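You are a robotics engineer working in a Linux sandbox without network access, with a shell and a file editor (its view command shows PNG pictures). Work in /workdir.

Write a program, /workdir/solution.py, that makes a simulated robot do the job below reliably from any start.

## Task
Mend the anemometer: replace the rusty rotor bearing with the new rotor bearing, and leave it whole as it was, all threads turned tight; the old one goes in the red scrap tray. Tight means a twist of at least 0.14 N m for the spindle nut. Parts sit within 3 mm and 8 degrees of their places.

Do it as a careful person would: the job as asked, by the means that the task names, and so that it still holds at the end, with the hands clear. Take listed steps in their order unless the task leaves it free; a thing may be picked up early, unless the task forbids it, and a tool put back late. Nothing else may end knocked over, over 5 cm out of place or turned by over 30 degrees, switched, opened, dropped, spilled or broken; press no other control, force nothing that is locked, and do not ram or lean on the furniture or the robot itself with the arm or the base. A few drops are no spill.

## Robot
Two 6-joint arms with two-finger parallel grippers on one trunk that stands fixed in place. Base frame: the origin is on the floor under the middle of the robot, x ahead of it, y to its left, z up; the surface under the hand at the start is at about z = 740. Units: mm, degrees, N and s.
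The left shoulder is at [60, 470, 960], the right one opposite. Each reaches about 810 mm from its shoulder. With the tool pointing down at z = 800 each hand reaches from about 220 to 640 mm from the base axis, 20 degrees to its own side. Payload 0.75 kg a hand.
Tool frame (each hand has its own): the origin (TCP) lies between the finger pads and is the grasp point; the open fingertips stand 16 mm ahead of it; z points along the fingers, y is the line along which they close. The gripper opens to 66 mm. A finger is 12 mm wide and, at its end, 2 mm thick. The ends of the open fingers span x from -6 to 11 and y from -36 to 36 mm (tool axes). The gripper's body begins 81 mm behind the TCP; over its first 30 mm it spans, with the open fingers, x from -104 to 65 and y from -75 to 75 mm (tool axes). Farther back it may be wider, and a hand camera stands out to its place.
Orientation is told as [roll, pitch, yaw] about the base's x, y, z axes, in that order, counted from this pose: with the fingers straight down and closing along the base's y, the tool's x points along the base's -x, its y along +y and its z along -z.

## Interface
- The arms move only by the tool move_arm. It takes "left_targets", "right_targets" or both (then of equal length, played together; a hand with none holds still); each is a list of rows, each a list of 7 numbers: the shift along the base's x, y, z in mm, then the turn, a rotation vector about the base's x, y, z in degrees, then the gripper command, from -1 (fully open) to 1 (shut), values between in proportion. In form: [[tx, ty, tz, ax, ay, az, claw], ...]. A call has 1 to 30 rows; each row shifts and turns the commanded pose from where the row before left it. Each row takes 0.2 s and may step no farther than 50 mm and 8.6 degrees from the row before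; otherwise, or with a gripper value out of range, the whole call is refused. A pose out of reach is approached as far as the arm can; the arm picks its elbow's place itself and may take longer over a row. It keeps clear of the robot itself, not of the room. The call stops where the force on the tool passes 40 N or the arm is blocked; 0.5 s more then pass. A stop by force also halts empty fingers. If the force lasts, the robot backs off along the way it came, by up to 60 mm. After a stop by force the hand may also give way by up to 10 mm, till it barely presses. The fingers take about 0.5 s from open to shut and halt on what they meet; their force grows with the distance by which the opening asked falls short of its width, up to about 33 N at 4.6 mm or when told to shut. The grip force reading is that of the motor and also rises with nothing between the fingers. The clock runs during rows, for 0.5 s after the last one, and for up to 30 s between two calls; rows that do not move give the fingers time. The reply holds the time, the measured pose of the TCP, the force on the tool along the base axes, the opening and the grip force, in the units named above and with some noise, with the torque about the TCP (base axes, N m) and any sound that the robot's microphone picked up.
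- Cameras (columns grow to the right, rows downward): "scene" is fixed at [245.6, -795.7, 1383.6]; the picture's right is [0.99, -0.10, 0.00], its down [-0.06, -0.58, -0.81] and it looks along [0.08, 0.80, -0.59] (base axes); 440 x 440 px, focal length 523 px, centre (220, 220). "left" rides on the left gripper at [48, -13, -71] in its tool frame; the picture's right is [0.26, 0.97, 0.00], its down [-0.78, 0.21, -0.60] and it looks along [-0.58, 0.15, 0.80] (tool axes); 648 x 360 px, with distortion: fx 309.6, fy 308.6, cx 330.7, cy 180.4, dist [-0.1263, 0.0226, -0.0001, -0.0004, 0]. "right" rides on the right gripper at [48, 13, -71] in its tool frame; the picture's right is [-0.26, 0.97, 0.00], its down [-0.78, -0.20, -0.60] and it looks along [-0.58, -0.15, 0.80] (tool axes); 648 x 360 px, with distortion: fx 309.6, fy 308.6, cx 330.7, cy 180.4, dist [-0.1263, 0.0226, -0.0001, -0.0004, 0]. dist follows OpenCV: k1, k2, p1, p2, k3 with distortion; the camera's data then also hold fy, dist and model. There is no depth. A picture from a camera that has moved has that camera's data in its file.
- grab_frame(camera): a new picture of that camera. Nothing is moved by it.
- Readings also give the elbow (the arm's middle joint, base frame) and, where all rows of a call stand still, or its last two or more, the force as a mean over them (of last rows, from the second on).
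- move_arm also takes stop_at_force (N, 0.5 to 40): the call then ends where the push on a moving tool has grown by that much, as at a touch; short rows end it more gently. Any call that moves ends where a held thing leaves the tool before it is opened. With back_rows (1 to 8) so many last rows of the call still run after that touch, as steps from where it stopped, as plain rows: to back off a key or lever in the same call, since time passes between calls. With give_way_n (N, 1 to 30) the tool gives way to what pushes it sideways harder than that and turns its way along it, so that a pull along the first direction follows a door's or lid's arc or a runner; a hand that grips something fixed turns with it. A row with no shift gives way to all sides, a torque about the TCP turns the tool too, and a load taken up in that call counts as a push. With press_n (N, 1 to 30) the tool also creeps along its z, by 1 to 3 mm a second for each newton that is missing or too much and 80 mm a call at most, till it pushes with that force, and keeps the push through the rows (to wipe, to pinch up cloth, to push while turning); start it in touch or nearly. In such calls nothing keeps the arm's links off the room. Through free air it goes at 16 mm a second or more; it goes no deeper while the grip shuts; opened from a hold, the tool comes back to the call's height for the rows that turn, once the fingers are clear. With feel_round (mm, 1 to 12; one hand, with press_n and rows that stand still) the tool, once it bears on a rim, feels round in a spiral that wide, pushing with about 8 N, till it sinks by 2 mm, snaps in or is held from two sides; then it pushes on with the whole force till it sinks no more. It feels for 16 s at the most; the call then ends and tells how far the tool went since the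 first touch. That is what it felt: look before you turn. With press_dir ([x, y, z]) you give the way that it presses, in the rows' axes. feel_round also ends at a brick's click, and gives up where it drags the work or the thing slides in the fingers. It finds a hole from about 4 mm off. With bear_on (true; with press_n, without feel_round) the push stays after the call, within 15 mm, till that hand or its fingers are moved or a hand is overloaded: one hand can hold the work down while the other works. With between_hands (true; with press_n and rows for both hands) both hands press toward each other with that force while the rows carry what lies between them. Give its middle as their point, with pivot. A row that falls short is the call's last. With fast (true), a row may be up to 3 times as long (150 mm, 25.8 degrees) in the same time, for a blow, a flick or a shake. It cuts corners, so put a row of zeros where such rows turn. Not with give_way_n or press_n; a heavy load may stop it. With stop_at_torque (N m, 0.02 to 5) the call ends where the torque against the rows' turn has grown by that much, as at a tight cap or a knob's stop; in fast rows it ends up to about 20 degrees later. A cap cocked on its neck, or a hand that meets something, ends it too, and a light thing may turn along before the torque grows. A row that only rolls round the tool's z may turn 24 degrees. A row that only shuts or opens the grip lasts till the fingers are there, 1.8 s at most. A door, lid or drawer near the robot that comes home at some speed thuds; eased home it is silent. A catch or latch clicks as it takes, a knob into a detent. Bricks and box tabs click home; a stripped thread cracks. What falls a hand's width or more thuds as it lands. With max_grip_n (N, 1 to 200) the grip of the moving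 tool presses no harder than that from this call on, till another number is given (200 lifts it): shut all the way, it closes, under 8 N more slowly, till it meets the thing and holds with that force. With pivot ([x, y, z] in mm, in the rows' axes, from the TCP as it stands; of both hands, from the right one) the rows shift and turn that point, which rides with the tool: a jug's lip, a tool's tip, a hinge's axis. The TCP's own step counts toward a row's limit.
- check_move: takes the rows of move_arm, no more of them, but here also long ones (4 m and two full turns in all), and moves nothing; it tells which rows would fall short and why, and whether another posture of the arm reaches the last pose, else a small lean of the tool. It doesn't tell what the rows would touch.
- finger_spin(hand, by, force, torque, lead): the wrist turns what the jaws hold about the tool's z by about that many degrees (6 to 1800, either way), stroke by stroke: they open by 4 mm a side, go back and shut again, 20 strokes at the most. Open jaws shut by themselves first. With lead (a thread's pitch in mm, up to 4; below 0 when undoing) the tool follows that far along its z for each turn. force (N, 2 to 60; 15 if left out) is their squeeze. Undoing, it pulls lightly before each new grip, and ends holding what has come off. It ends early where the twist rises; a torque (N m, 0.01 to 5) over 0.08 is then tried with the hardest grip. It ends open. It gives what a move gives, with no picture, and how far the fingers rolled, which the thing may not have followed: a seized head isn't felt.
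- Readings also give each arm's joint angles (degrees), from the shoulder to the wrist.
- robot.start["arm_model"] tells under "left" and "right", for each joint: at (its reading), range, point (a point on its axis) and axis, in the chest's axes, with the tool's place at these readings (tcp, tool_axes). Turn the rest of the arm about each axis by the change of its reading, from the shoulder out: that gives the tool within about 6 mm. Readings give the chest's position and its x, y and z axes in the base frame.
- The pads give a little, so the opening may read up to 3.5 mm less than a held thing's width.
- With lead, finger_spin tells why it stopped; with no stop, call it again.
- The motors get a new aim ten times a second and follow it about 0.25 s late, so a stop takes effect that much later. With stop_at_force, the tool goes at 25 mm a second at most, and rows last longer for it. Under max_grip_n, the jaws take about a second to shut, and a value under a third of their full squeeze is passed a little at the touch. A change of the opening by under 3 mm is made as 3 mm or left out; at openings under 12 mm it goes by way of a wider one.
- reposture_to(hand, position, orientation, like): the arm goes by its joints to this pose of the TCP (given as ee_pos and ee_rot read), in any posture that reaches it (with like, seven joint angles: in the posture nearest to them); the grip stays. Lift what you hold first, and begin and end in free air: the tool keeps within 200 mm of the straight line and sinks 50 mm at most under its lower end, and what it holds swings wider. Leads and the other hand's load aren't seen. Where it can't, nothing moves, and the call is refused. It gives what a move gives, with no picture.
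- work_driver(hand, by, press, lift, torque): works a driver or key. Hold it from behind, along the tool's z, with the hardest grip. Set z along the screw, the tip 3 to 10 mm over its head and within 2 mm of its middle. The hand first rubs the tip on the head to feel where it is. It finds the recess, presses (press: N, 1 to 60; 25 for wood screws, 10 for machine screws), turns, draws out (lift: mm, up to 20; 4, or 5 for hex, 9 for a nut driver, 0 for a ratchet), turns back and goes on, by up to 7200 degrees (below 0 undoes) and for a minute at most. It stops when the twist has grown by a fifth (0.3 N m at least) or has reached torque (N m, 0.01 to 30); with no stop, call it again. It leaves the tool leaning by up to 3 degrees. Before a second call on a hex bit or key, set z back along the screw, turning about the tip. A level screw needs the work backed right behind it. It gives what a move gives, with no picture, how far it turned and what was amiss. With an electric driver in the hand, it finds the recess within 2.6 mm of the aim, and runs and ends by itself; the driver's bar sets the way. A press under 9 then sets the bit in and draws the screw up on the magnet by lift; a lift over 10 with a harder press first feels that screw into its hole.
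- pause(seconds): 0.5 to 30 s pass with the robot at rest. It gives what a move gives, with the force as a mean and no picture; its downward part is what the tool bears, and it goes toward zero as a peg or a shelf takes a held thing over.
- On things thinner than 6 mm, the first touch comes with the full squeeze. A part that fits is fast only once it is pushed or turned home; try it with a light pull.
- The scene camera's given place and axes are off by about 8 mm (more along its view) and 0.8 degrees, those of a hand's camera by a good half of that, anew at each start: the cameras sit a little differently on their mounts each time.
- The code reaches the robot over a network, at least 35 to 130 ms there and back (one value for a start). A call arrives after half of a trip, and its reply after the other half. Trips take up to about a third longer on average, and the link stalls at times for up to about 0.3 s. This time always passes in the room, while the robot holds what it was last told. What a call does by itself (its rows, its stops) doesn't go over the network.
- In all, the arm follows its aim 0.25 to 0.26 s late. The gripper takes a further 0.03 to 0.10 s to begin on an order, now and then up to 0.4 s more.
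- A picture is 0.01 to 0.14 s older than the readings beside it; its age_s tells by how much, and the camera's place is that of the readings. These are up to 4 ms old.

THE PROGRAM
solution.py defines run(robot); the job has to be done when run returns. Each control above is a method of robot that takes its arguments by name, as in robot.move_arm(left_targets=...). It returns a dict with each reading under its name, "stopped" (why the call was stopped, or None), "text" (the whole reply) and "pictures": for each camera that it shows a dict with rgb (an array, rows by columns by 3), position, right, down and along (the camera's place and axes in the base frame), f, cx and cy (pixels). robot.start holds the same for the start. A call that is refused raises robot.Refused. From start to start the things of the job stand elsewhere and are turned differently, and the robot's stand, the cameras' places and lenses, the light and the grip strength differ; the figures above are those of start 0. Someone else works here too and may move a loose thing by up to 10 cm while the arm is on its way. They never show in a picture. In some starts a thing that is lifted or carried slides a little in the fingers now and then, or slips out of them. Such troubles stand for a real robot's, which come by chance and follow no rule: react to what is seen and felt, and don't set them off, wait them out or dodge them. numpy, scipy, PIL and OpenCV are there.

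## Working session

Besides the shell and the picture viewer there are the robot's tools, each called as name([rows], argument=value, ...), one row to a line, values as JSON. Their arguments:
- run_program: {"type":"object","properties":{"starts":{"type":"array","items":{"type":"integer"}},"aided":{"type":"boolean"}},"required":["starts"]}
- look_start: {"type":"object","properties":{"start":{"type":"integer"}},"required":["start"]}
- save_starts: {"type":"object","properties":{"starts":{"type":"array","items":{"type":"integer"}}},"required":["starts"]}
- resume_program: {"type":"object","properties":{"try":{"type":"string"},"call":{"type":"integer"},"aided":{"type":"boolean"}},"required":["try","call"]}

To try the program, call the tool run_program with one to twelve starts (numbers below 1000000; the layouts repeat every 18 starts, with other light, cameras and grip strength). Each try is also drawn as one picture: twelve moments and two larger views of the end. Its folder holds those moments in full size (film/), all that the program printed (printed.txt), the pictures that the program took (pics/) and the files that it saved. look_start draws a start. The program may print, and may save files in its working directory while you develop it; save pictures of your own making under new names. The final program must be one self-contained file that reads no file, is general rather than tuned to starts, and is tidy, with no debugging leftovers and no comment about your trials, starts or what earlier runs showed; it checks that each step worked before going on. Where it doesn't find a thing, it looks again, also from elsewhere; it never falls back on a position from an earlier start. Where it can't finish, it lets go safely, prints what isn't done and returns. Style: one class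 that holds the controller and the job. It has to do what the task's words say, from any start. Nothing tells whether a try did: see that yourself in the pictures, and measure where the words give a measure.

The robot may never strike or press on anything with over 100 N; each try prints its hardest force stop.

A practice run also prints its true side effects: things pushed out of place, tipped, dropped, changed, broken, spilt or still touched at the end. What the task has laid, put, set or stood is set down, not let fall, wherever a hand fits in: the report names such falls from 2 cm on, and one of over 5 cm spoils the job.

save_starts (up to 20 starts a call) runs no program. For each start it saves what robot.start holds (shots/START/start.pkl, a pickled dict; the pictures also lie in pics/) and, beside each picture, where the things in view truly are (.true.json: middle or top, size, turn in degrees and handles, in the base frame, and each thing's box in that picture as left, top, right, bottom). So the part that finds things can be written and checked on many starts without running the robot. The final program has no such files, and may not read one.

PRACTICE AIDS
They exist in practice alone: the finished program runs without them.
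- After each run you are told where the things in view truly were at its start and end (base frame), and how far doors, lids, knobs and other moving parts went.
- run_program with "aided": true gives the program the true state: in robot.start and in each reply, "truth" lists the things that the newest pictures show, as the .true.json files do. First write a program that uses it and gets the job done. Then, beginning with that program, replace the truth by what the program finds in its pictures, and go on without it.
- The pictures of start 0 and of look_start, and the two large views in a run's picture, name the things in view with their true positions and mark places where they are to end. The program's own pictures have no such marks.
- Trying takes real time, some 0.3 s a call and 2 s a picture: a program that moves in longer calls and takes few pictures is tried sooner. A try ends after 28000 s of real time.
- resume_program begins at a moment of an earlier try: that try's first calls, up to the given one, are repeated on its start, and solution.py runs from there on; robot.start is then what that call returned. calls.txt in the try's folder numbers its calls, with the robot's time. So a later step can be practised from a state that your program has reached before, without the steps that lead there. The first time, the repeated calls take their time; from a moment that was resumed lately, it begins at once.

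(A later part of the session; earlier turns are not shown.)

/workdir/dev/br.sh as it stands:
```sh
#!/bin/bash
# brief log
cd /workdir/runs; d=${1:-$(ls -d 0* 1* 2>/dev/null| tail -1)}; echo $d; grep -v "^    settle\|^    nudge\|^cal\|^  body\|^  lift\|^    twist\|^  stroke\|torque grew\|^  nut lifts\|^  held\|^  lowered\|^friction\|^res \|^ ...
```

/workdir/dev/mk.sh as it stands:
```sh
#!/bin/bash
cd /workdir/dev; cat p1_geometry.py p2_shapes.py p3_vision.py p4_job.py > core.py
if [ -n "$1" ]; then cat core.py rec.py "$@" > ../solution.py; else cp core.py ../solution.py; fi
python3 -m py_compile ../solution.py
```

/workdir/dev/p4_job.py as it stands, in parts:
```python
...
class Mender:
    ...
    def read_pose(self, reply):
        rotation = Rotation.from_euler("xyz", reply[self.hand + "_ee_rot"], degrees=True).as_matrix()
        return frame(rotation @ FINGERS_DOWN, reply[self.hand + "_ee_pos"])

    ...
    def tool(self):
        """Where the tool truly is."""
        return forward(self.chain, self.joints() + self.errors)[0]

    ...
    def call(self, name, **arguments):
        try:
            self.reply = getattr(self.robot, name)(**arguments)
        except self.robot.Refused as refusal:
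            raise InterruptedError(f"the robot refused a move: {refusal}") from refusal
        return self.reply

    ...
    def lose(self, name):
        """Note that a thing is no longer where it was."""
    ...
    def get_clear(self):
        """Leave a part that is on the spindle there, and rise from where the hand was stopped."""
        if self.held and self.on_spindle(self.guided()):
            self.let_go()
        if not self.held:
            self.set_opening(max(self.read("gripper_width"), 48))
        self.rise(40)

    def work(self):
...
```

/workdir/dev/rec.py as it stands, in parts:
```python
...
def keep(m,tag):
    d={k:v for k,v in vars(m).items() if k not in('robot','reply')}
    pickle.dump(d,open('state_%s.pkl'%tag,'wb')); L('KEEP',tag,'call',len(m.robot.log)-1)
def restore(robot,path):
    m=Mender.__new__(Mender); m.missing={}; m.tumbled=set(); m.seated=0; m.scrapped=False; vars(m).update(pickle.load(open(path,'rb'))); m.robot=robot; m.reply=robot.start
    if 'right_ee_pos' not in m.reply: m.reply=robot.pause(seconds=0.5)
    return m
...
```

```bash
cd /workdir/dev; ./br.sh | head -120
```

```text
041_start1
  grip nut cost 111.58 (-104, 'lean', -40)
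SETBACK the nut is no longer in its place
   T cup rotor [397.0, -78.0, 836.0] yaw -90.0 tilt 1 [814.0, 858.0]
   T rain cowl [400.0, -60.0, 853.0] yaw 179.0 tilt 1 [846.0, 860.0]
   T spindle nut [262.0, -207.0, 760.0] yaw 124.0 tilt 180 [750.0, 770.0]
  loose nut 280 board 0.66 1.00 [-140.53 -145.39   14.45] tilt 1 to 156
  loose nut 280 board 0.86 1.00 [-136.67 -147.14    3.34] tilt 179 to -26
  loose nut 14 board 0.66 1.00 [-140.53 -145.39   14.44] tilt 1 to 156
  loose nut 14 board 0.86 1.00 [-136.67 -147.14    3.33] tilt 179 to -26
  loose nut 14 board 0.53 1.00 [-139.2  -146.76   11.74] tilt 59 to -151
  grip nut cost 110.13 (-44, 'lean', -40)
  loose nut 14 board 0.86 1.00 [-137.32 -147.21    4.07] tilt 179 to -164
  loose nut 14 board 0.67 1.00 [-137.18 -147.12    5.01] tilt 0 to -113
  loose nut 14 board 0.87 1.00 [-137.32 -147.21    4.06] tilt 179 to -163
  grip nut cost 109.65 (-44, 'lean', -40)
  loose nut 14 board 0.60 1.00 [ -57.88 -138.95   12.09] tilt 91 to -54
   T spindle nut [340.0, -196.0, 763.0] yaw 34.0 tilt 90 [745.0, 781.0]
  grip nut cost 27.53 (82, 'lean', 32)
  loose nut 14 board 0.86 1.00 [ -56.94 -139.94   12.36] tilt 91 to -55
  grip nut cost 24.5 (81, 'lean', 32)
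  loose nut 14 board 0.88 1.00 [-117.23 -104.22   13.17] tilt 0 to 48
  loose nut 14 board 0.88 1.00 [-117.22 -104.22   13.19] tilt 0 to 56
  loose nut 14 board 0.51 1.00 [-117.37 -104.13   12.35] tilt 180 to 152
   T spindle nut [283.0, -164.0, 760.0] yaw 179.0 tilt 0 [750.0, 770.0]
  grip nut cost 0.0 (0, 'lean', 0)
  loose nut 14 board 0.94 1.00 [-117.35 -103.     14.03] tilt 0 to -21
  loose nut 14 board 0.94 1.00 [-117.35 -103.     14.01] tilt 0 to -23
  grip nut cost 0.0 (0, 'lean', 0)
  #75 move_arm STOPPED stopped in row 1 (right hand): the held thing left the tool; the commanded pose is now the measured one
SETBACK the nut slipped out of the fingers
   T new rotor bearing [400.0, -59.0, 819.0] yaw -101.0 tilt 0 [812.0, 826.0]
   T cup rotor [397.0, -78.0, 836.0] yaw -90.0 tilt 0 [814.0, 858.0]
   T rain cowl [400.0, -60.0, 853.0] yaw 179.0 tilt 0 [846.0, 860.0]
   T spindle nut [298.0, -167.0, 763.0] yaw -153.0 tilt 90 [750.0, 776.0]
   T rusty rotor bearing [441.0, -322.0, 761.0] yaw -150.0 tilt 0 [754.0, 768.0]
  loose nut 280 board 0.59 1.00 [ -99.32 -106.14   13.51] tilt 58 to 145
  loose nut 280 board 0.83 1.00 [ -96.74 -106.32   12.69] tilt 89 to 8
  loose nut 14 board 0.58 1.00 [ -99.28 -106.14   13.48] tilt 58 to 145
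  loose nut 14 board 0.83 1.00 [ -96.73 -106.32   12.67] tilt 89 to 8
  grip nut cost 61.12 (135, 'lean', 0)
  loose nut 14 board 0.84 1.00 [ -96.99 -105.91   12.81] tilt 91 to 8
  loose nut 14 board 0.84 1.00 [ -96.99 -105.9    12.81] tilt 91 to 8
  grip nut cost 57.59 (136, 'lean', 0)
  loose nut 14 board 0.84 1.00 [ -79.98 -122.24   13.56] tilt 61 to -51
  loose nut 14 board 0.84 1.00 [ -79.98 -122.24   13.55] tilt 61 to -51
   T spindle nut [318.0, -180.0, 762.0] yaw 128.0 tilt 60 [746.0, 778.0]
  grip nut cost 14.43 (81, 'lean', 40)
  loose nut 14 board 0.97 1.00 [ -79.23 -123.32   13.11] tilt 59 to -49
  grip nut cost 12.61 (83, 'lean', 40)
  loose nut 14 board 0.95 1.00 [ -98.92 -112.97   13.62] tilt 0 to -80
  loose nut 14 board 0.94 1.00 [ -98.91 -112.97   13.61] tilt 0 to -159
  loose nut 14 board 0.54 1.00 [ -98.78 -112.99   12.65] tilt 179 to 2
   T spindle nut [301.0, -174.0, 760.0] yaw 111.0 tilt 0 [750.0, 770.0]
  grip nut cost 0.0 (0, 'lean', 0)
  loose nut 14 board 0.96 1.00 [ -98.2  -112.99   13.7 ] tilt 0 to 29
  loose nut 14 board 0.94 1.00 [ -98.21 -112.99   13.7 ] tilt 0 to 22
  loose nut 14 board 0.51 1.00 [ -98.04 -112.92   12.92] tilt 180 to -147
  grip nut cost 0.0 (0, 'lean', 0)
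   T spindle nut [399.0, -59.0, 885.0] yaw -105.0 tilt 1 [874.0, 895.0]
KEEP on_nut call 220
```

View /workdir/runs/041_start1/film.png

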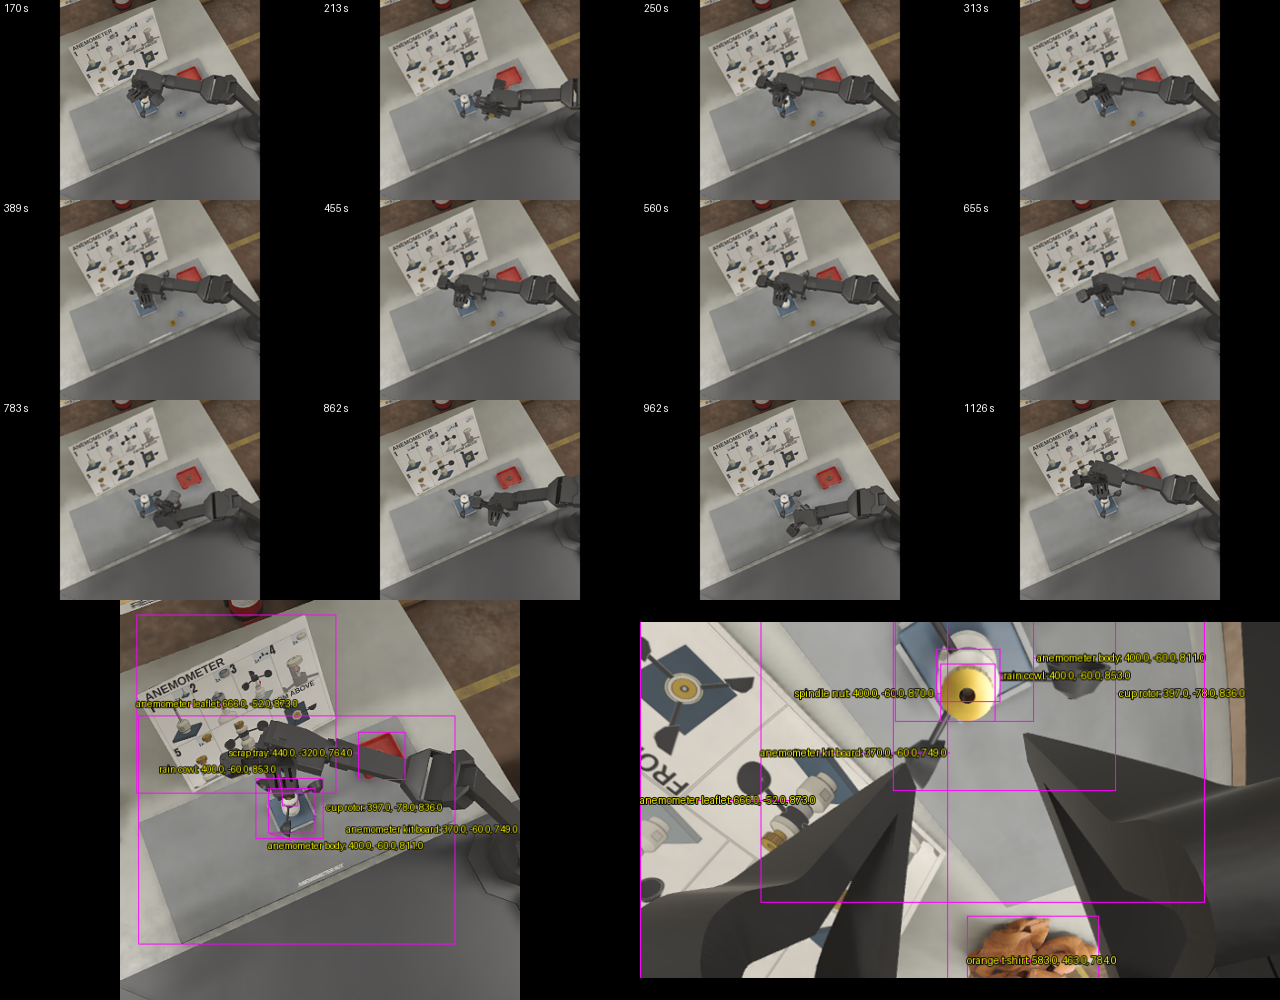

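```bash
cd /workdir/dev; cat > f3.py <<'E'
def mark(m,tag): m.call('pause',seconds=0.5); keep(m,tag)
def job(robot):
    m=restore(robot,'/workdir/runs/036_start5/state_ready.pkl')
    m.claws[m.hand]=1.0; m.aim=m.read_pose(m.reply)
    m.lose('nut'); m.missing['nut']=m.tool()[:3,3]
    m.get_clear()
    m.work()
E
./mk.sh f3.py; sed -n 785,808p p4_job.py
```

```text
                self.missing = {other: self.loose.pop(other)[:3, 3] for other in list(self.loose)}
                self.survey()
        raise InterruptedError("the tray cannot be made out")

    def set_down(self):
        """Put the rusty bearing into the tray or another part onto the board, and see that it stays there."""
        name, place = self.held, self.choose_place()
        self.travel(shifted(place, UP * 45) @ inverse(self.grasp))
        if name == "rusty bearing":
            if not self.see_again(self.look(), "tray"):
                raise InterruptedError("the tray is no longer in its place")
            place = self.plan_scrapping()
        else:
            self.go(shifted(place, UP * 18) @ inverse(self.grasp), pace=12)
        if self.lower(place, 3.5, 2.0) > 6:
            raise InterruptedError(f"the {name} met something on its way down")
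        self.let_go()
        if tilt_of(self.loose[name]) > 10:
            self.tumbled.add(name)
        self.go(self.within_reach(backed(self.tool(), 45)), pace=12)
        self.scrapped = self.scrapped or name == "rusty bearing"
        self.see_again(self.look(), name)
        tr(self, name.split()[0])
```

resume_program(try="036_start5", call=106, aided=true)

```text
start 5: the program ran to its end; ended at 1065 s after 667 calls; force stops 0; side effects: none; picture: runs/042_start5/film.png
truly, at the start (base frame, mm): new rotor bearing middle [465.0, -165.0, 757.0], turned 164.0 degrees; cup rotor middle [397.0, -79.0, 836.0], turned -90.0 degrees; rain cowl middle [400.0, -60.0, 853.0], turned -90.0 degrees; spindle nut middle [400.0, -60.0, 870.0], turned -90.0 degrees; rusty rotor bearing middle [400.0, -60.0, 819.0], turned -90.0 degrees; red scrap tray inside top [440.0, -320.0, 754.0], turned -90.0 degrees; scrap tray middle [440.0, -320.0, 764.0], turned -90.0 degrees; anemometer body middle [400.0, -60.0, 811.0], turned -90.0 degrees; anemometer kit board middle [370.0, -60.0, 749.0], turned -90.0 degrees
truly, at the end (base frame, mm): cup rotor middle [397.0, -79.0, 836.0], turned -90.0 degrees; rain cowl middle [400.0, -59.0, 853.0], turned -7.0 degrees; spindle nut middle [400.0, -60.0, 870.0], turned 28.0 degrees; rusty rotor bearing middle [441.0, -320.0, 761.0], turned -150.0 degrees; red scrap tray inside top [440.0, -320.0, 754.0], turned -90.0 degrees; anemometer body middle [400.0, -60.0, 811.0], turned -91.0 degrees; anemometer kit board middle [370.0, -60.0, 749.0], turned -90.0 degrees; anemometer leaflet middle [696.0, -2.0, 873.0], turned -82.0 degrees; scrap tray middle [440.0, -320.0, 764.0], turned -90.0 degrees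; orange t-shirt middle [583.0, 463.0, 784.0], its own corners (two of the hem, then the upper outer ends) [[574.0, 557.0, 744.0], [602.0, 453.0, 742.0], [454.0, 544.0, 752.0], [642.0, 532.0, 741.0]], the middle of its top edge [550.0, 353.0, 744.0], 12% lying open
```

```bash
cd /workdir/dev; ./br.sh | grep -v "^  loose.* 14 " | head -120
```

```text
042_start5
  loose nut 280 board 0.77 0.59 [ 11.96 -71.44  14.31] tilt 1 to 168
  grip cowl cost 0.0 (0, 'lean', 0)
  grip cowl cost 0.0 (0, 'lean', 0)
  #38 move_arm STOPPED stopped in row 6 (right hand): the held thing left the tool; the commanded pose is now the measured one
SETBACK the cowl slipped out of the fingers
   T new rotor bearing [465.0, -165.0, 757.0] yaw 163.0 tilt 0 [750.0, 764.0]
   T cup rotor [397.0, -79.0, 836.0] yaw -88.0 tilt 0 [815.0, 857.0]
   T rain cowl [295.0, -80.0, 757.0] yaw -86.0 tilt 180 [750.0, 764.0]
   T spindle nut [416.0, -130.0, 760.0] yaw 178.0 tilt 180 [750.0, 770.0]
   T rusty rotor bearing [400.0, -60.0, 819.0] yaw -89.0 tilt 0 [812.0, 826.0]
  loose cowl 280 board 0.71 1.00 [-103.28  -19.54    7.29] tilt 1 to -128
  loose cowl 280 board 0.91 1.00 [-104.55  -20.5     8.3 ] tilt 180 to 111
  grip cowl cost 184.8 (0, 'lean', 16)
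  grip cowl cost 184.8 (0, 'lean', 16)
  grip cowl cost 184.8 (0, 'lean', 16)
   T rain cowl [339.0, -221.0, 757.0] yaw -23.0 tilt 180 [750.0, 764.0]
  grip rotor cost 1.22 (41, 'lean', 0)
  grip rotor cost 0.0 (41, 'lean', 0)
   T new rotor bearing [465.0, -165.0, 757.0] yaw 163.0 tilt 0 [750.0, 764.0]
   T cup rotor [272.0, -137.0, 771.0] yaw -144.0 tilt 0 [750.0, 792.0]
   T rusty rotor bearing [400.0, -60.0, 819.0] yaw -89.0 tilt 0 [812.0, 826.0]
  grip nut cost 117.35 (60, 'lean', 32)
  grip nut cost 117.35 (60, 'lean', 32)
  grip nut cost 117.5 (76, 'lean', 48)
  grip nut cost 117.55 (76, 'lean', 48)
   T spindle nut [418.0, -216.0, 763.0] yaw 145.0 tilt 90 [745.0, 781.0]
  grip rusty bearing cost 0.0 (0, 'lean', 0)
  grip rusty bearing cost 0.0 (0, 'lean', 0)
  loose tray 120 board 0.77 0.61 [  39.62 -263.09   -2.25] tilt 0 to 29
   T rusty rotor bearing [441.0, -320.0, 761.0] yaw -150.0 tilt 0 [754.0, 768.0]
KEEP off_rusty call 273
  grip new bearing cost 0.0 (0, 'lean', 0)
  grip new bearing cost 0.0 (0, 'lean', 0)
   T new rotor bearing [399.0, -61.0, 878.0] yaw 177.0 tilt 1 [870.0, 885.0]
KEEP on_new call 354
  grip rotor cost 0.62 (-21, 'lean', 0)
  grip rotor cost 0.0 (-21, 'lean', 0)
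   T new rotor bearing [400.0, -60.0, 819.0] yaw 174.0 tilt 0 [812.0, 826.0]
   T cup rotor [396.0, -80.0, 883.0] yaw -90.0 tilt 0 [861.0, 905.0]
   T rusty rotor bearing [441.0, -320.0, 761.0] yaw -150.0 tilt 0 [754.0, 768.0]
KEEP on_rotor call 413
  grip cowl cost 110.83 (-91, 'lean', 48)
  grip cowl cost 107.94 (-91, 'lean', 48)
   T rain cowl [361.0, -241.0, 768.0] yaw -132.0 tilt 90 [743.0, 793.0]
  grip cowl cost 25.6 (-79, 'lean', -16)
  grip cowl cost 23.27 (-78, 'lean', -24)
   T rain cowl [340.0, -221.0, 757.0] yaw -88.0 tilt 0 [750.0, 764.0]
  grip cowl cost 0.9 (-30, 'lean', 0)
  grip cowl cost 0.0 (-30, 'lean', 0)
   T rain cowl [399.0, -60.0, 881.0] yaw -45.0 tilt 1 [874.0, 888.0]
KEEP on_cowl call 520
  grip nut cost 57.68 (18, 'lean', 0)
  grip nut cost 57.52 (19, 'lean', 0)
   T spindle nut [318.0, -180.0, 762.0] yaw -115.0 tilt 60 [741.0, 783.0]
  grip nut cost 14.45 (82, 'lean', 40)
  grip nut cost 12.01 (82, 'lean', 40)
   T spindle nut [301.0, -173.0, 760.0] yaw -113.0 tilt 0 [750.0, 770.0]
  grip nut cost 0.0 (0, 'lean', 0)
  grip nut cost 0.0 (0, 'lean', 0)
   T spindle nut [400.0, -60.0, 885.0] yaw 31.0 tilt 1 [875.0, 895.0]
KEEP on_nut call 666
```

```bash
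cd /workdir/dev; cat e7.py; cat p1_geometry.py; cat p3_vision.py
```

```text
def mark(m,tag): m.call('pause',seconds=0.5); keep(m,tag)
def job(robot):
    Mender(robot).mend()
"""Mend the anemometer: change its rusty rotor bearing for the new one.

The working arm calibrates itself on the anemometer, whose shape is known. Every part is then
found by fitting its outline to the hand camera's pictures, on the board and in the fingers.
Lengths are in mm; poses are 4 x 4 matrices.
"""
from collections import namedtuple
from contextlib import suppress
from itertools import product
from types import SimpleNamespace

import cv2
import numpy as np
from scipy.optimize import least_squares
from scipy.spatial import cKDTree
from scipy.spatial.transform import Rotation

# ---------------------------------------------------------------------------------------------
# Poses
# ---------------------------------------------------------------------------------------------

UP = np.array([0.0, 0.0, 1.0])
FINGERS_DOWN = np.diag([-1.0, 1.0, -1.0])
DEG = np.pi / 180


def frame(rotation=None, place=None):
    pose = np.eye(4)
    if rotation is not None:
        pose[:3, :3] = rotation
    if place is not None:
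        pose[:3, 3] = place
    return pose


def inverse(pose):
    return frame(pose[:3, :3].T, -pose[:3, :3].T @ pose[:3, 3])


def apply(pose, points):
    return np.asarray(points, float) @ pose[:3, :3].T + pose[:3, 3]


def turn(vector):
    return Rotation.from_rotvec(vector).as_matrix()


def spin(degrees):
    return turn(UP * degrees * DEG)


def twist(step):
    """The pose made of a shift and a rotation vector."""
    return frame(turn(step[3:]), step[:3])


def offset(goal, pose):
    """Shift and rotation vector, in the common frame's axes, that lead from pose to goal."""
    return np.r_[goal[:3, 3] - pose[:3, 3], Rotation.from_matrix(goal[:3, :3] @ pose[:3, :3].T).as_rotvec()]


def shifted(pose, shift):
    return frame(pose[:3, :3], pose[:3, 3] + shift)


def backed(tool, distance):
    return tool @ frame(None, -UP * distance)


def squared_up(matrix):
    u, _, v = np.linalg.svd(np.asarray(matrix, float))
    return u @ v


def unit(vectors):
    vectors = np.asarray(vectors, float)
    return vectors / np.maximum(np.linalg.norm(vectors, axis=-1, keepdims=True), 1e-9)


def beyond(vector, slack):
    """The vector, shortened by the slack."""
    return unit(vector) * max(0.0, np.linalg.norm(vector) - slack)


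def bearing_of(vector):
    return np.degrees(np.arctan2(vector[1], vector[0]))


def wrap(degrees, period=360):
    return (degrees + period / 2) % period - period / 2


def yaw_of(pose):
    return bearing_of(pose[:3, 0])


def tilt_of(pose):
    return np.degrees(np.arccos(np.clip(pose[2, 2], -1, 1)))


def upright(pose):
    return frame(spin(yaw_of(pose)), pose[:3, 3])


def tool_pose(place, yaw, lean=0.0):
    """Fingers down, the camera facing along yaw; lean swings the fingertips that way too."""
    return frame(spin(yaw) @ turn([0, -lean * DEG, 0]) @ FINGERS_DOWN, place)


def upright_lean(grasp):
    """The tool's lean at which a part that is held like this stands upright."""
    return np.degrees(np.arctan2(-grasp[0, 2], -grasp[2, 2]))


def beliefs(shift, rotation):
    """Information matrix for these spreads of the place (mm) and the rotation (degrees)."""
    spread = np.r_[np.broadcast_to(shift, 3), np.broadcast_to(rotation, 3) * DEG]
    return np.diag(spread ** -2.0)


# ---------------------------------------------------------------------------------------------
# Arm kinematics
# ---------------------------------------------------------------------------------------------

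JOINTS = [0, 1, 3, 4, 5, 6]


def arm_chain(start, hand):
    model = start["arm_model"][hand]
    chest = frame(squared_up(np.transpose(start["chest axes"])), start["chest position"])
    return SimpleNamespace(
        rest=np.radians(model["at"])[JOINTS],
        limits=np.radians(model["range"])[JOINTS],
        points=apply(chest, model["point"])[JOINTS],
        axes=unit(np.array(model["axis"])[JOINTS] @ chest[:3, :3].T),
        tool=chest @ frame(squared_up(np.transpose(model["tool_axes"])), model["tcp"]),
    )


def forward(chain, joints):
    """The tool's pose and its Jacobian."""
    pose, points, axes = np.eye(4), [], []
    for point, axis, rotation in zip(chain.points, chain.axes, turn(chain.axes * (joints - chain.rest)[:, None])):
        points.append(apply(pose, point))
        axes.append(pose[:3, :3] @ axis)
        pose = pose @ frame(rotation, point - rotation @ point)
    pose = pose @ chain.tool
    return pose, np.vstack([np.cross(axes, pose[:3, 3] - np.array(points)).T, np.transpose(axes)])


def solve_joints(chain, goal, joints):
    """Joint angles near the given ones that reach the goal, or None."""
    for _ in range(25):
        pose, jacobian = forward(chain, joints)
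        error = offset(goal, pose)
        if np.linalg.norm(error[:3]) < 0.01 and np.linalg.norm(error[3:]) < 1e-4:
            return joints
        step = np.linalg.lstsq(jacobian, error, rcond=None)[0]
        joints = joints + step * min(1, 0.5 / np.abs(step).max())
    return None


# ---------------------------------------------------------------------------------------------
# Pictures
# ---------------------------------------------------------------------------------------------


def make_view(picture):
    """A picture as brightness and warmth, balanced so that its grey parts are a middle grey."""
    rgb = np.asarray(picture["rgb"], np.float32)
    bright = rgb.mean(2)
    grey = (np.ptp(rgb, axis=2) < 0.25 * bright) & (bright > np.percentile(bright, 45))
    rgb = rgb * (125 / np.median(rgb[grey] if grey.any() else rgb.reshape(-1, 3) + 1, axis=0))
    axes = np.transpose([picture["right"], picture["down"], picture["along"]])
    return SimpleNamespace(
        rgb=rgb, tones=np.dstack([rgb.mean(2), rgb[..., 0] - rgb[..., 2]]),
        focal=np.array([picture["f"], picture.get("fy", picture["f"])]),
        centre=np.array([picture["cx"], picture["cy"]]),
        distortion=np.array(picture.get("dist", np.zeros(5)), float),
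        pose=frame(squared_up(axes), picture["position"]), hidden=np.zeros(bright.shape, np.uint8), ground="board",
    )


def project(view, points):
    """Pixels of points in the camera's frame."""
    flat = points[..., :2] / np.maximum(points[..., 2:], 1.0)
    x, y = flat[..., :1], flat[..., 1:]
    r2 = np.minimum(x * x + y * y, 2.5)
    k1, k2, p1, p2, k3 = view.distortion
    skew = np.concatenate([2 * p1 * x * y + p2 * (r2 + 2 * x * x), p1 * (r2 + 2 * y * y) + 2 * p2 * x * y], -1)
    return (flat * (1 + r2 * (k1 + r2 * (k2 + r2 * k3))) + skew) * view.focal + view.centre


def pixels_of(view, points):
    """Pixels of points in the base frame."""
    return project(view, apply(inverse(view.pose), points))


def rays_of(view, pixels):
    """Directions in the base frame in which these pixels look."""
    pixels = np.asarray(pixels, float)
    rays = np.concatenate([(pixels - view.centre) / view.focal, np.ones_like(pixels[..., :1])], -1)
    for _ in range(12):
        rays[..., :2] += (pixels - project(view, rays)) / view.focal
    return unit(rays @ view.pose[:3, :3].T)


def at_height(view, pixels, height):
    rays, eye = rays_of(view, pixels), view.pose[:3, 3]
    return eye + rays * (height - eye[2]) / np.minimum(rays[..., 2:], -1e-3)


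def sample(image, pixels):
    grid = np.float32(pixels).reshape(len(pixels), -1, 2)
    values = cv2.remap(image, grid, None, cv2.INTER_LINEAR, borderMode=cv2.BORDER_REPLICATE)
    return values.reshape(pixels.shape[:-1] + image.shape[2:])


def in_sight(view, pixels):
    rows, columns = view.hidden.shape
    u, v = np.moveaxis(np.clip(pixels, -1, 10000).astype(int), -1, 0)
    inside = (u > 3) & (u < columns - 4) & (v > 3) & (v < rows - 4)
    return inside & (view.hidden[np.clip(v, 0, rows - 1), np.clip(u, 0, columns - 1)] == 0)


def hide(view, points, margin=3):
    """Leave out of all fits what lies behind the hull of these points of the base frame."""
    hull = cv2.convexHull(np.int32(np.clip(pixels_of(view, points), -3000, 3000)))
    cv2.fillConvexPoly(view.hidden, hull, 1)
    cv2.polylines(view.hidden, [hull], True, 1, 2 * margin)


def without(view, *things):
    """The same view with these things, each a shape and its pose, left out, but for slabs that others may lie on."""
    view = SimpleNamespace(**{**vars(view), "hidden": view.hidden.copy()})
    for shape, pose in things:
        for solid in shape:
            points = apply(pose, outline_of([solid]))
            if isinstance(solid, Cone) and apply(inverse(view.pose), points)[:, 2].min() > 10:
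                hide(view, points)
    return view


def lay_out(view, edges, pose):
    """Where the edges of a thing at this pose fall in the picture, and their normals there."""
    pixels = pixels_of(view, apply(pose, edges.points))
    along = unit(pixels_of(view, apply(pose, edges.points + 0.1 * edges.tangents)) - pixels)
    normals = np.stack([-along[:, 1], along[:, 0]], 1)
    ahead = pixels_of(view, apply(pose, edges.points + 0.1 * edges.across)) - pixels
    return pixels, along, normals * np.sign((ahead * normals).sum(1))[:, None]


def edge_strength(slopes, contrast):
    """How well slopes of brightness and warmth match the contrast that is expected."""
    bright, warm = contrast[..., 0], contrast[..., 1]
    unsigned = np.where(warm == 0, 1.0, 0.4) * np.abs(slopes[..., 0])
    return np.where(bright == 0, unsigned, bright * slopes[..., 0]) + warm * slopes[..., 1]


def nearest_edges(view, pixels, along, normals, contrast, reach):
    """How far along each normal the picture's edge lies, and whether there is one."""
    steps = np.arange(-reach - 1, reach + 1.01, 0.5)
    line = pixels[:, None] + steps[None, :, None] * normals[:, None]
    tones = np.mean([sample(view.tones, line + k * along[:, None]) for k in (-1, 0, 1)], axis=0)
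    strength = edge_strength(tones[:, 2:] - tones[:, :-2], contrast[:, None])
    before, here, after, steps = strength[:, :-2], strength[:, 1:-1], strength[:, 2:], steps[2:-2]
    peak = (here >= before) & (here > after) & (here > 5)
    merit = np.where(peak, np.sqrt(np.abs(here)) * np.exp(-0.5 * (steps / reach) ** 2), 0)
    best = (np.arange(len(pixels)), merit.argmax(1))
    bend = np.minimum(before[best] - 2 * here[best] + after[best], -1e-6)
    return steps[best[1]] + 0.25 * np.clip((before[best] - after[best]) / bend, -1, 1), peak[best]


def is_large(shape):
    return isinstance(shape, list) and (len(shape) > 9 or isinstance(shape[0], Slab))


def edges_for(view, shape, pose, step):
    """A shape is a list of solids, or edges that are the same from everywhere."""
    if isinstance(shape, list):
        return visible_edges(shape, apply(inverse(pose), view.pose[:3, 3]), step, view.ground)
    return shape


def fit(view, shape, pose, prior, reaches=(6, 4, 3, 2, 2), expected=None):
    """Move the shape from this pose till its edges lie on the picture's.

    The prior is the information about the expected pose, in the thing's own axes. The result
    holds the pose, the share of edge points that met an edge, the share that was in sight, and
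    the information that the picture gave.
    """
    expected = pose if expected is None else expected
    result = SimpleNamespace(pose=pose, match=0.0, shown=0.0, information=np.zeros((6, 6)))
    for reach in reaches:
        edges = edges_for(view, shape, pose, 1.5 if is_large(shape) else 0.8)
        pixels, along, normals = lay_out(view, edges, pose)
        shown = in_sight(view, pixels)
        if shown.sum() < 15:
            return result
        pixels, along, normals, points = pixels[shown], along[shown], normals[shown], edges.points[shown]
        distance, found = nearest_edges(view, pixels, along, normals, edges.contrast[shown], reach)
        nudges = np.diag([1e-2] * 3 + [1e-4] * 3)
        jacobian = np.transpose([
            ((pixels_of(view, apply(pose @ twist(nudge), points)) - pixels) * normals).sum(1) / nudge.max()
            for nudge in nudges])
        pull, step = prior @ offset(inverse(pose) @ expected, np.eye(4)), np.zeros(6)
        for _ in range(6):
            residual = distance - jacobian @ step
            weight = found / (1 + (4 * residual / reach) ** 2) / reach
            information = jacobian.T @ (jacobian * weight[:, None])
            step = np.linalg.solve(information + prior, jacobian.T @ (weight * distance) + pull)
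        pose = pose @ twist(step)
    close = found & (np.abs(distance - jacobian @ step) < 0.8)
    return SimpleNamespace(pose=pose, match=close.mean(), shown=shown.mean(), information=information)


def likely_poses(view, shape, poses, radius, step, count=3):
    """Slide the shape level from each of the poses; gives the places that match the edges best."""
    tiles = int(np.ceil(radius / 40))
    half = radius / tiles
    middles = (np.arange(tiles) * 2 + 1) * half - radius
    poses = [shifted(pose, [x, y, 0]) for pose in poses for x in middles for y in middles]
    corners = half * np.array([[0, 0, 0], [1, 1, 0], [1, -1, 0], [-1, 1, 0], [-1, -1, 0]])
    if tiles > 1:
        poses = [pose for pose in poses if in_sight(view, pixels_of(view, pose[:3, 3] + corners)).any()] or poses[:1]
    distance = np.median([np.linalg.norm(pose[:3, 3] - view.pose[:3, 3]) for pose in poses])
    blur = max(1.0, 0.45 * step * view.focal[0] / distance)
    smooth = cv2.GaussianBlur(view.tones, (0, 0), blur)
    slopes = np.dstack([cv2.Sobel(smooth, -1, 1, 0), cv2.Sobel(smooth, -1, 0, 1)]) * (blur / 8)
    line = np.arange(-half, half + step / 2, step)
    slides = np.stack(np.meshgrid(line, line, [0.0]), -1).reshape(-1, 3)
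    found = []
    for pose in poses:
        edges = edges_for(view, shape, pose, 6.0 if is_large(shape) else 2.5)
        _, _, normals = lay_out(view, edges, pose)
        pixels = pixels_of(view, apply(pose, edges.points) + slides[:, None])
        shown = in_sight(view, pixels)
        if shown.any():
            slope = sample(slopes, pixels)
            strength = edge_strength(slope[..., :2] * normals[:, :1] + slope[..., 2:] * normals[:, 1:], edges.contrast)
            merit = (np.clip(strength, -10, 10) * shown).sum(1) / np.maximum(shown.sum(1), 0.6 * len(normals))
            found.append((merit.max(), shifted(pose, slides[merit.argmax()])))
    return [pose for _, pose in sorted(found, key=lambda entry: -entry[0])[:count]]


def surface_tones(view, shape, pose):
    """For each stuff in sight, its share of the thing's picture and its brightness and warmth there."""
    outline = pixels_of(view, apply(pose, outline_of(shape)))
    grid = np.stack(np.meshgrid(*np.linspace(outline.min(0), outline.max(0), 40).T), -1).reshape(-1, 2)
    eye, rays = apply(inverse(pose), view.pose[:3, 3]), rays_of(view, grid) @ pose[:3, :3]
    hits = np.array([first_hit(solid, eye, rays) for solid in shape])
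    shown = np.isfinite(hits.min(0)) & in_sight(view, grid)
    stuffs = np.array([solid.stuff for solid in shape])[hits.argmin(0)[shown]]
    tones = sample(view.tones, grid)[shown]
    return {str(stuff): (np.mean(stuffs == stuff), *np.median(tones[stuffs == stuff], axis=0)) for stuff in set(stuffs)}


def colours_agree(view, shape, pose):
    """Whether the picture has the thing's colours at this pose; glare may whiten a metal."""
    agreeing = 0
    for stuff, (share, bright, warm) in surface_tones(view, shape, pose).items():
        usual, spread, warmth = STUFFS[stuff]
        if abs(warmth) > 20:
            glare = spread > 50 and bright > 160
            agreeing += share * (glare or 0.25 * min(1, bright / usual) < warm / warmth < 2.2 * bright / usual)
        else:
            agreeing += share * (abs(warm) < 15 + 0.1 * bright and (spread > 30 or 0.3 < bright / usual < 1.8))
    return agreeing > 0.75


def search(view, shape, poses, radius, step, prior, count=5, reaches=(6, 4, 3, 2, 2)):
    """The best fit of the shape within the radius of these poses; None if it is not there."""
    best = None
    for guess in likely_poses(view, shape, poses, radius, step, count):
        found = fit(view, shape, guess, prior, reaches)
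        found.merit = found.match * min(1, found.shown + 0.3)
        if (best is None or found.merit > best.merit) and colours_agree(view, shape, found.pose):
            best = found
    return best if best is not None and best.merit > 0.55 else None
```

```bash
cd /workdir/dev; cat p2_shapes.py; cat sm.sh
```

```text
# ---------------------------------------------------------------------------------------------
# Shapes, each in its own frame: the origin is the middle of the underside
# ---------------------------------------------------------------------------------------------

Cone = namedtuple("Cone", "a b radius_a radius_b stuff rims")
Slab = namedtuple("Slab", "low high stuff")

# Brightness, how much it varies with the light, and warmth (red less blue).
STUFFS = {
    "board": (120, 25, 0), "plate": (100, 15, -40), "rail": (160, 20, 0), "red": (90, 25, 140),
    "white": (190, 20, 5), "white flank": (170, 20, 5), "black": (55, 15, 0), "black top": (60, 15, 0),
    "brass": (110, 60, 100), "brass top": (100, 60, 99), "rust": (70, 25, 60), "old seal": (70, 20, 0),
    "steel": (130, 70, 0), "shaft": (90, 50, 0), "seal": (110, 40, -70), "hole": (40, 15, 0), "bore": (110, 70, 0),
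}


def ring(low, high, radius, stuff, top_radius=None, rims=(True, True)):
    return Cone(UP * low, UP * high, radius, top_radius or radius, stuff, rims)


def face(height, *discs, side=1):
    """Discs, given as radius and stuff, painted one over the other on a top face or an underside."""
    return [ring(height - side, height + 0.02 * k * side, radius, stuff, rims=(False, True))
            for k, (radius, stuff) in enumerate(discs, 1)]


def slab(low, high, stuff):
    return Slab(np.array(low, float), np.array(high, float), stuff)


def rotor_shape():
    solids = [ring(0, 20, 17, "black")] + face(20, (16.98, "black top"), (4.6, "bore"))
    for k in range(3):
        root, joint, mouth, waist, tip = [
            spin(120 * k) @ [x, y, 9.8] for x, y in ((10, 0), (52, 0), (71.2, 9.05), (71.2, -6.7), (71.2, -13.9))
        ]
        solids += [Cone(root, joint, 2.85, 2.85, "black", (False, False)),
                   Cone(mouth, waist, 20.8, 13.4, "black", (True, True)),
                   Cone(waist, tip, 13.4, 2.2, "black", (False, True))]
    return solids


def body_shape():
    solids = [slab([-45.4, -45.4, 0], [45.4, 45.4, 7.7], "plate")]
    for near, far in ((45.9, 51.6), (-51.6, -45.9)):
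        solids += [slab([near, -38, 0], [far, 38, 7.7], "rail"), slab([-38, near, 0], [38, far, 7.7], "rail")]
    return solids + [
        ring(7.7, 23, 14.4, "white flank"), ring(23, 50.3, 22, "white flank"),
        ring(50.3, 62, 22, "white", 10, (False, True)), ring(62, 111.3, 4, "shaft", rims=(True, False)),
        ring(111.3, 119.3, 4, "steel", rims=(True, False)), ring(119.3, 121, 4, "steel", 2.8, (False, True))]


def bearing_shape(metal, seal):
    discs = (11.35, seal), (7.55, metal), (5.1, "hole")
    return [ring(0, 14, 13.7, metal)] + face(14, *discs) + face(0, *discs, side=-1)


def cowl_shape():
    return [ring(0, 9, 19.1, "white flank"), ring(9, 14, 19.1, "white", 10, (False, True)),
            *face(14, (4.6, "bore")), *face(0, (19.08, "white"), (4.6, "bore"), side=-1)]


def nut_shape():
    return [ring(0, 9.3, 8.2, "brass"), ring(9.3, 20, 14.1, "brass"), *face(20, (14.08, "brass top"), (4.2, "hole")),
            *face(9.3, (14.08, "brass top"), side=-1), *face(0, (8.18, "brass top"), (4.8, "hole"), side=-1)]


SHAPES = {
    "body": body_shape(),
    "tray": [slab([-55, -45, 0], [55, 45, 28], "red"), slab([-55.1, -45.1, 0], [55.1, 45.1, 1], "red")],
    "rusty bearing": bearing_shape("rust", "old seal"),
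    "new bearing": bearing_shape("steel", "seal"),
    "rotor": rotor_shape(),
    "cowl": cowl_shape(),
    "nut": nut_shape(),
}

# A part's seat on the spindle, its height and its width between the fingers; how far above its
# underside the fingertips reach in an upright grip, and the middle of the band that they hold;
# and the tilts at which it can rest, each with how far off it may be let go and still settle there.
Part = namedtuple("Part", "seat height width fingertips waist tilts")
PARTS = {
    "rusty bearing": Part(62, 14, 27, 3, 7, {0: 30, 90: 20}),
    "new bearing": Part(62, 14, 27, 3, 7, {0: 30, 90: 20}),
    "rotor": Part(76, 20, 33, 7, 11, {0: 12, 180: 12}),
    "cowl": Part(96, 14, 37, 2, 5.5, {0: 30, 90: 7, 180: 20}),
    "nut": Part(110, 20, 26.5, 4, 14.8, {0: 20, 57: 9, 90: 18, 180: 20}),
}
ASSEMBLY = ("new bearing", "rotor", "cowl", "nut")
SPINDLE_TOP = 121
THREAD_LENGTH = 8
THREAD_PITCH = 1.25
BOARD_HEIGHT = 750
BOARD_CORNERS = np.array([[-190, -360], [130, 360]])
BOARD_THICKNESS = 10
TRAY_FLOOR = 4
TRAY_INSIDE = np.array([49, 39])
PLATE_TOP = 7.7
PLATE_EDGE = 50
FINGERTIP = 16.4
FINGERTIP_CORNERS = np.array([[-2, 0, FINGERTIP], [8, 0, FINGERTIP]])
FULL_OPENING = 66
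LEANS = range(-40, 49, 8)


def moved(solids, pose):
    return [s._replace(a=apply(pose, s.a), b=apply(pose, s.b)) for s in solids]


def first_hit(solid, eye, rays):
    """Distance along each ray to the solid; infinite where it misses."""
    with np.errstate(all="ignore"):
        if isinstance(solid, Slab):
            a, b = (solid.low - eye) / rays, (solid.high - eye) / rays
            enter, leave = np.minimum(a, b).max(1), np.maximum(a, b).min(1)
            return np.where((enter < leave) & (enter > 0), enter, np.inf)
        length = np.linalg.norm(solid.b - solid.a)
        axis = (solid.b - solid.a) / length
        eye_along, ray_along = (eye - solid.a) @ axis, rays @ axis
        eye_across, ray_across = eye - solid.a - eye_along * axis, rays - ray_along[:, None] * axis
        slope = (solid.radius_b - solid.radius_a) / length
        radius = solid.radius_a + slope * eye_along
        a = (ray_across ** 2).sum(1) - (slope * ray_along) ** 2
        b = ray_across @ eye_across - radius * slope * ray_along
        root = np.sqrt(b * b - a * (eye_across @ eye_across - radius ** 2))
        best = np.full(len(rays), np.inf)
        for t in ((-b - root) / a, (-b + root) / a):
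            along = eye_along + t * ray_along
            best = np.where((along >= 0) & (along <= length) & (t > 0) & (t < best), t, best)
        for along, radius in ((0, solid.radius_a), (length, solid.radius_b)):
            t = (along - eye_along) / ray_along
            inside = ((eye_across + t[:, None] * ray_across) ** 2).sum(1) <= radius ** 2
            best = np.where(inside & (t > 0) & (t < best), t, best)
        return best


def segment(a, b, step):
    count = max(2, int(np.linalg.norm(b - a) / step + 0.37))
    return a + (b - a) * ((np.arange(count) + 0.5) / count)[:, None], np.tile(unit(b - a), (count, 1))


def cross_axes(axis):
    first = unit(np.cross(axis, [1, 0, 0] if abs(axis[0]) < 0.8 else [0, 1, 0]))
    return first, np.cross(axis, first)


def contours(solid, eye, step):
    """Points and directions along the solid's rims and, as seen from the eye, its flanks."""
    if isinstance(solid, Slab):
        (x0, y0, _), (x1, y1, z) = solid.low, solid.high
        corners = np.array([[x0, y0, z], [x1, y0, z], [x1, y1, z], [x0, y1, z]], float)
        return [segment(corners[k - 1], corners[k], step) for k in range(4)]
    length = np.linalg.norm(solid.b - solid.a)
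    axis = (solid.b - solid.a) / length
    u, v = cross_axes(axis)
    lines = []
    for middle, radius, shown in zip((solid.a, solid.b), (solid.radius_a, solid.radius_b), solid.rims):
        if shown:
            t = np.linspace(0, 2 * np.pi, max(12, int(6.3 * radius / step + 0.37)), endpoint=False)[:, None]
            lines.append((middle + radius * (np.cos(t) * u + np.sin(t) * v), np.cos(t) * v - np.sin(t) * u))
    sight = eye - solid.a
    radius = solid.radius_a + (solid.radius_b - solid.radius_a) / length * (sight @ axis)
    cosine = radius / max(np.hypot(sight @ u, sight @ v), 1e-6)
    if length > 1 and abs(cosine) < 1:
        for side in (-1, 1):
            t = np.arctan2(sight @ v, sight @ u) + side * np.arccos(cosine)
            out = np.cos(t) * u + np.sin(t) * v
            lines.append(segment(solid.a + solid.radius_a * out, solid.b + solid.radius_b * out, step))
    return lines


def outline_of(solids, step=5):
    """Points along all rims and flanks of the solids."""
    points = []
    for solid in solids:
        if isinstance(solid, Cone):
            solid = solid._replace(rims=(True, True))
        points += [line for line, _ in contours(solid, np.array([1e3, 1e3, 1e3]), step)]
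    return np.vstack(points)


def lowest(shape, pose):
    return apply(pose, outline_of(shape))[:, 2].min()


def middle_of(name, pose):
    return apply(pose, UP * (PARTS[name].waist if name in PARTS else 0))


def resting_poses(name, tilt, place, yaws=None):
    """The poses in which a loose thing can lie at this place, tipped over by the tilt."""
    tilted = frame(turn([0, tilt * DEG, 0]))
    tilted[:3, 3] = -middle_of(name, tilted)[0], 0, -lowest(SHAPES[name], tilted) if name in PARTS else 0
    if yaws is None and name in ("tray", "rotor"):
        yaws = range(0, 180, 15) if name == "tray" else range(0, 120, 10)
    elif yaws is None:
        yaws = range(0, 180 if "bearing" in name else 360, 24) if tilt % 180 else [0]
    return [frame(spin(yaw), place) @ tilted for yaw in yaws]


def settled_poses(name, pose, level):
    """The poses into which a loose thing may have settled from this one."""
    tilt = min(PARTS[name].tilts if name in PARTS else (0,), key=lambda tilt: abs(tilt - tilt_of(pose)))
    yaws = bearing_of(pose[:3, 2]) + np.array([0, -15, 15]) if tilt % 180 else [yaw_of(pose) + tilt]
    return resting_poses(name, tilt, [*middle_of(name, pose)[:2], level], yaws)


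def visible_edges(solids, eye, step, ground):
    """Edge points that the eye sees, with the change of brightness and warmth across each."""
    lines = [line for solid in solids for line in contours(solid, eye, step)]
    points, tangents = (np.vstack(column) for column in zip(*lines))
    distance = np.linalg.norm(points - eye, axis=1)
    rays = (points - eye) / distance[:, None]
    across = np.cross(rays, tangents)
    slant, across = np.linalg.norm(across, axis=1), unit(across)
    looks = np.array([STUFFS[solid.stuff] for solid in solids] + [STUFFS[ground]], float)
    both = np.vstack([rays + 5e-4 * across, rays - 5e-4 * across])
    hits = np.array([first_hit(solid, eye, both) for solid in solids])
    depths = hits.min(0).reshape(2, -1)
    ahead, behind = looks[np.where(np.isfinite(depths), hits.argmin(0).reshape(2, -1), -1)]
    change = ahead - behind
    sure = np.abs(change[:, 0]) >= ahead[:, 1] + behind[:, 1]
    contrast = np.stack([np.sign(change[:, 0]) * sure, np.sign(change[:, 2]) * (np.abs(change[:, 2]) > 20)], 1)
    seen = (depths.max(0) > distance - 0.6) & (depths.min(0) > distance - 3) & (slant > 0.2) & change.any(1)
    return SimpleNamespace(points=points[seen], tangents=tangents[seen], across=across[seen],
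                           contrast=contrast[seen], index=np.flatnonzero(seen))


def finger_lines(opening, side, length):
    """Ends of a finger's outer edge, its tip and its inner edge, in the tool frame."""
    near, far = (np.array([x, side * opening / 2, FINGERTIP]) for x in (8.0, -1.8))
    outer = near + [0, side * 2.05, 0]
    return [(outer + length * np.array([0.203, side * 0.432, -1]), outer), (near, far),
            (far, far + length * np.array([-0.352, side * 0.097, -1]))]


def finger_edges(opening):
    points, tangents, across = [], [], []
    for side in (-1, 1):
        inside = np.array([3, side * (opening / 2 + 3), 0])
        for a, b in finger_lines(opening, side, 26):
            along, direction = segment(a + unit(b - a), b - unit(b - a), 1.0)
            points.append(along)
            tangents.append(direction)
            across.append(unit(along - inside))
    points, tangents, across = np.vstack(points), np.vstack(tangents), np.vstack(across)
    return SimpleNamespace(points=points, tangents=tangents, across=across,
                           contrast=np.tile([1.0, 0.0], (len(points), 1)), index=np.arange(len(points)))


def hand_clearance(tool, opening, points):
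    """How far the nearest of the points stays from the fingers, the camera and the gripper's body."""
    x, y, z = apply(inverse(tool), points).T
    y, back = np.abs(y), FINGERTIP - z
    fingers = [-back, back - 90, -2 - 0.352 * back - x, x - 8 - 0.203 * back, y - opening / 2 - 2 - 0.432 * back]
    rail = [88 - back, -28 - x, x - 31, y - 76]
    camera = [76 - back, 25 - x, x - 68, y - 28]
    bracket = [97 - back, -106 - x, x + 20, y - 25]
    wrist = [105 - back, back - 290, np.hypot(x, y) - 50]
    return min(np.max(gaps, axis=0).min() for gaps in (fingers, rail, camera, bracket, wrist))


def grip_pose(name, pose, yaw, lean=0.0):
    """Where the tool takes a part that is at this pose, with the fingertips clear of what it rests on."""
    part = PARTS[name]
    pads = apply(pose, UP * (part.fingertips + 5 if tilt_of(pose) < 25 else part.waist))
    grip = tool_pose(pads, yaw, lean) @ frame(None, [-1.8, 0, 5 - FINGERTIP])
    gap = apply(grip, FINGERTIP_CORNERS)[:, 2].min() - lowest(SHAPES[name][:2], pose)
    return shifted(grip, UP * max(0, 2 - gap))


def grasp_of(name, tool, pose):
    """A part's pose in the tool's frame once the fingers have squared it up; a bearing has no top or bottom."""
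    seen, waist = inverse(tool) @ pose, UP * PARTS[name].waist
    rotation = turn([0, np.arctan2(seen[0, 2], seen[2, 2]), 0]) @ spin(180)
    if name == "rotor":
        rotation = rotation @ spin(wrap(yaw_of(pose) - yaw_of(tool), 120))
    elif "bearing" in name and rotation[2, 2] > 0:
        rotation = rotation @ FINGERS_DOWN
    return frame(rotation, apply(seen, waist) * [1, 0, 1] - rotation @ waist)


def ways_down(name, grasp):
    """The leans of the tool at which a held part can be let go, the most nearly upright first.

    Each comes with the tilt at which the part then rests, signed as the lean that is still lacking,
    and with how far it has to settle.
    """
    ways, level = [], upright_lean(grasp)
    for (tilt, slack), side in product(PARTS[name].tilts.items(), (1, -1)):
        flat = wrap(level - side * tilt)
        for lean in [flat] + [lean for lean in LEANS if 20 < abs(lean) < abs(flat)]:
            if LEANS[0] - 1 < lean < LEANS[-1] + 1 and abs(lean - flat) <= slack and (side == 1 or tilt % 180):
                ways.append(SimpleNamespace(lean=lean, tilt=side * tilt, fall=abs(lean - flat)))
    return sorted(ways, key=lambda way: (abs(way.tilt), way.fall)) or [SimpleNamespace(lean=0, tilt=90, fall=45)]


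def setting_pose(name, grasp, place, yaw, lean):
    """The held part's pose when it, or a fingertip, touches the ground at this place."""
    tool = tool_pose(np.zeros(3), yaw, lean)
    pose = tool @ grasp
    bottom = min(lowest(SHAPES[name], pose), apply(tool, FINGERTIP_CORNERS)[:, 2].min())
    return shifted(pose, place - np.r_[middle_of(name, pose)[:2], bottom])


#!/bin/bash
# summary of the runs with this number
cd /workdir/runs; n=${1:-$(ls -d 0* | tail -1 | cut -c1-3)}
for d in ${n}_*; do echo "== $d: $(grep KEEP $d/dbg.txt | awk '{printf "%s:%s ",$2,$4}')"; grep "SETBACK\|MISSED\|OUT OF\|STOPPED\|Error\|NOT BARE\|GIVE" $d/dbg.txt | grep -v "torque grew\|raise " | cut -c1-${W:-150} | sed 's/np.float64//g; s/array//g' | head -${N:-12}; done
```

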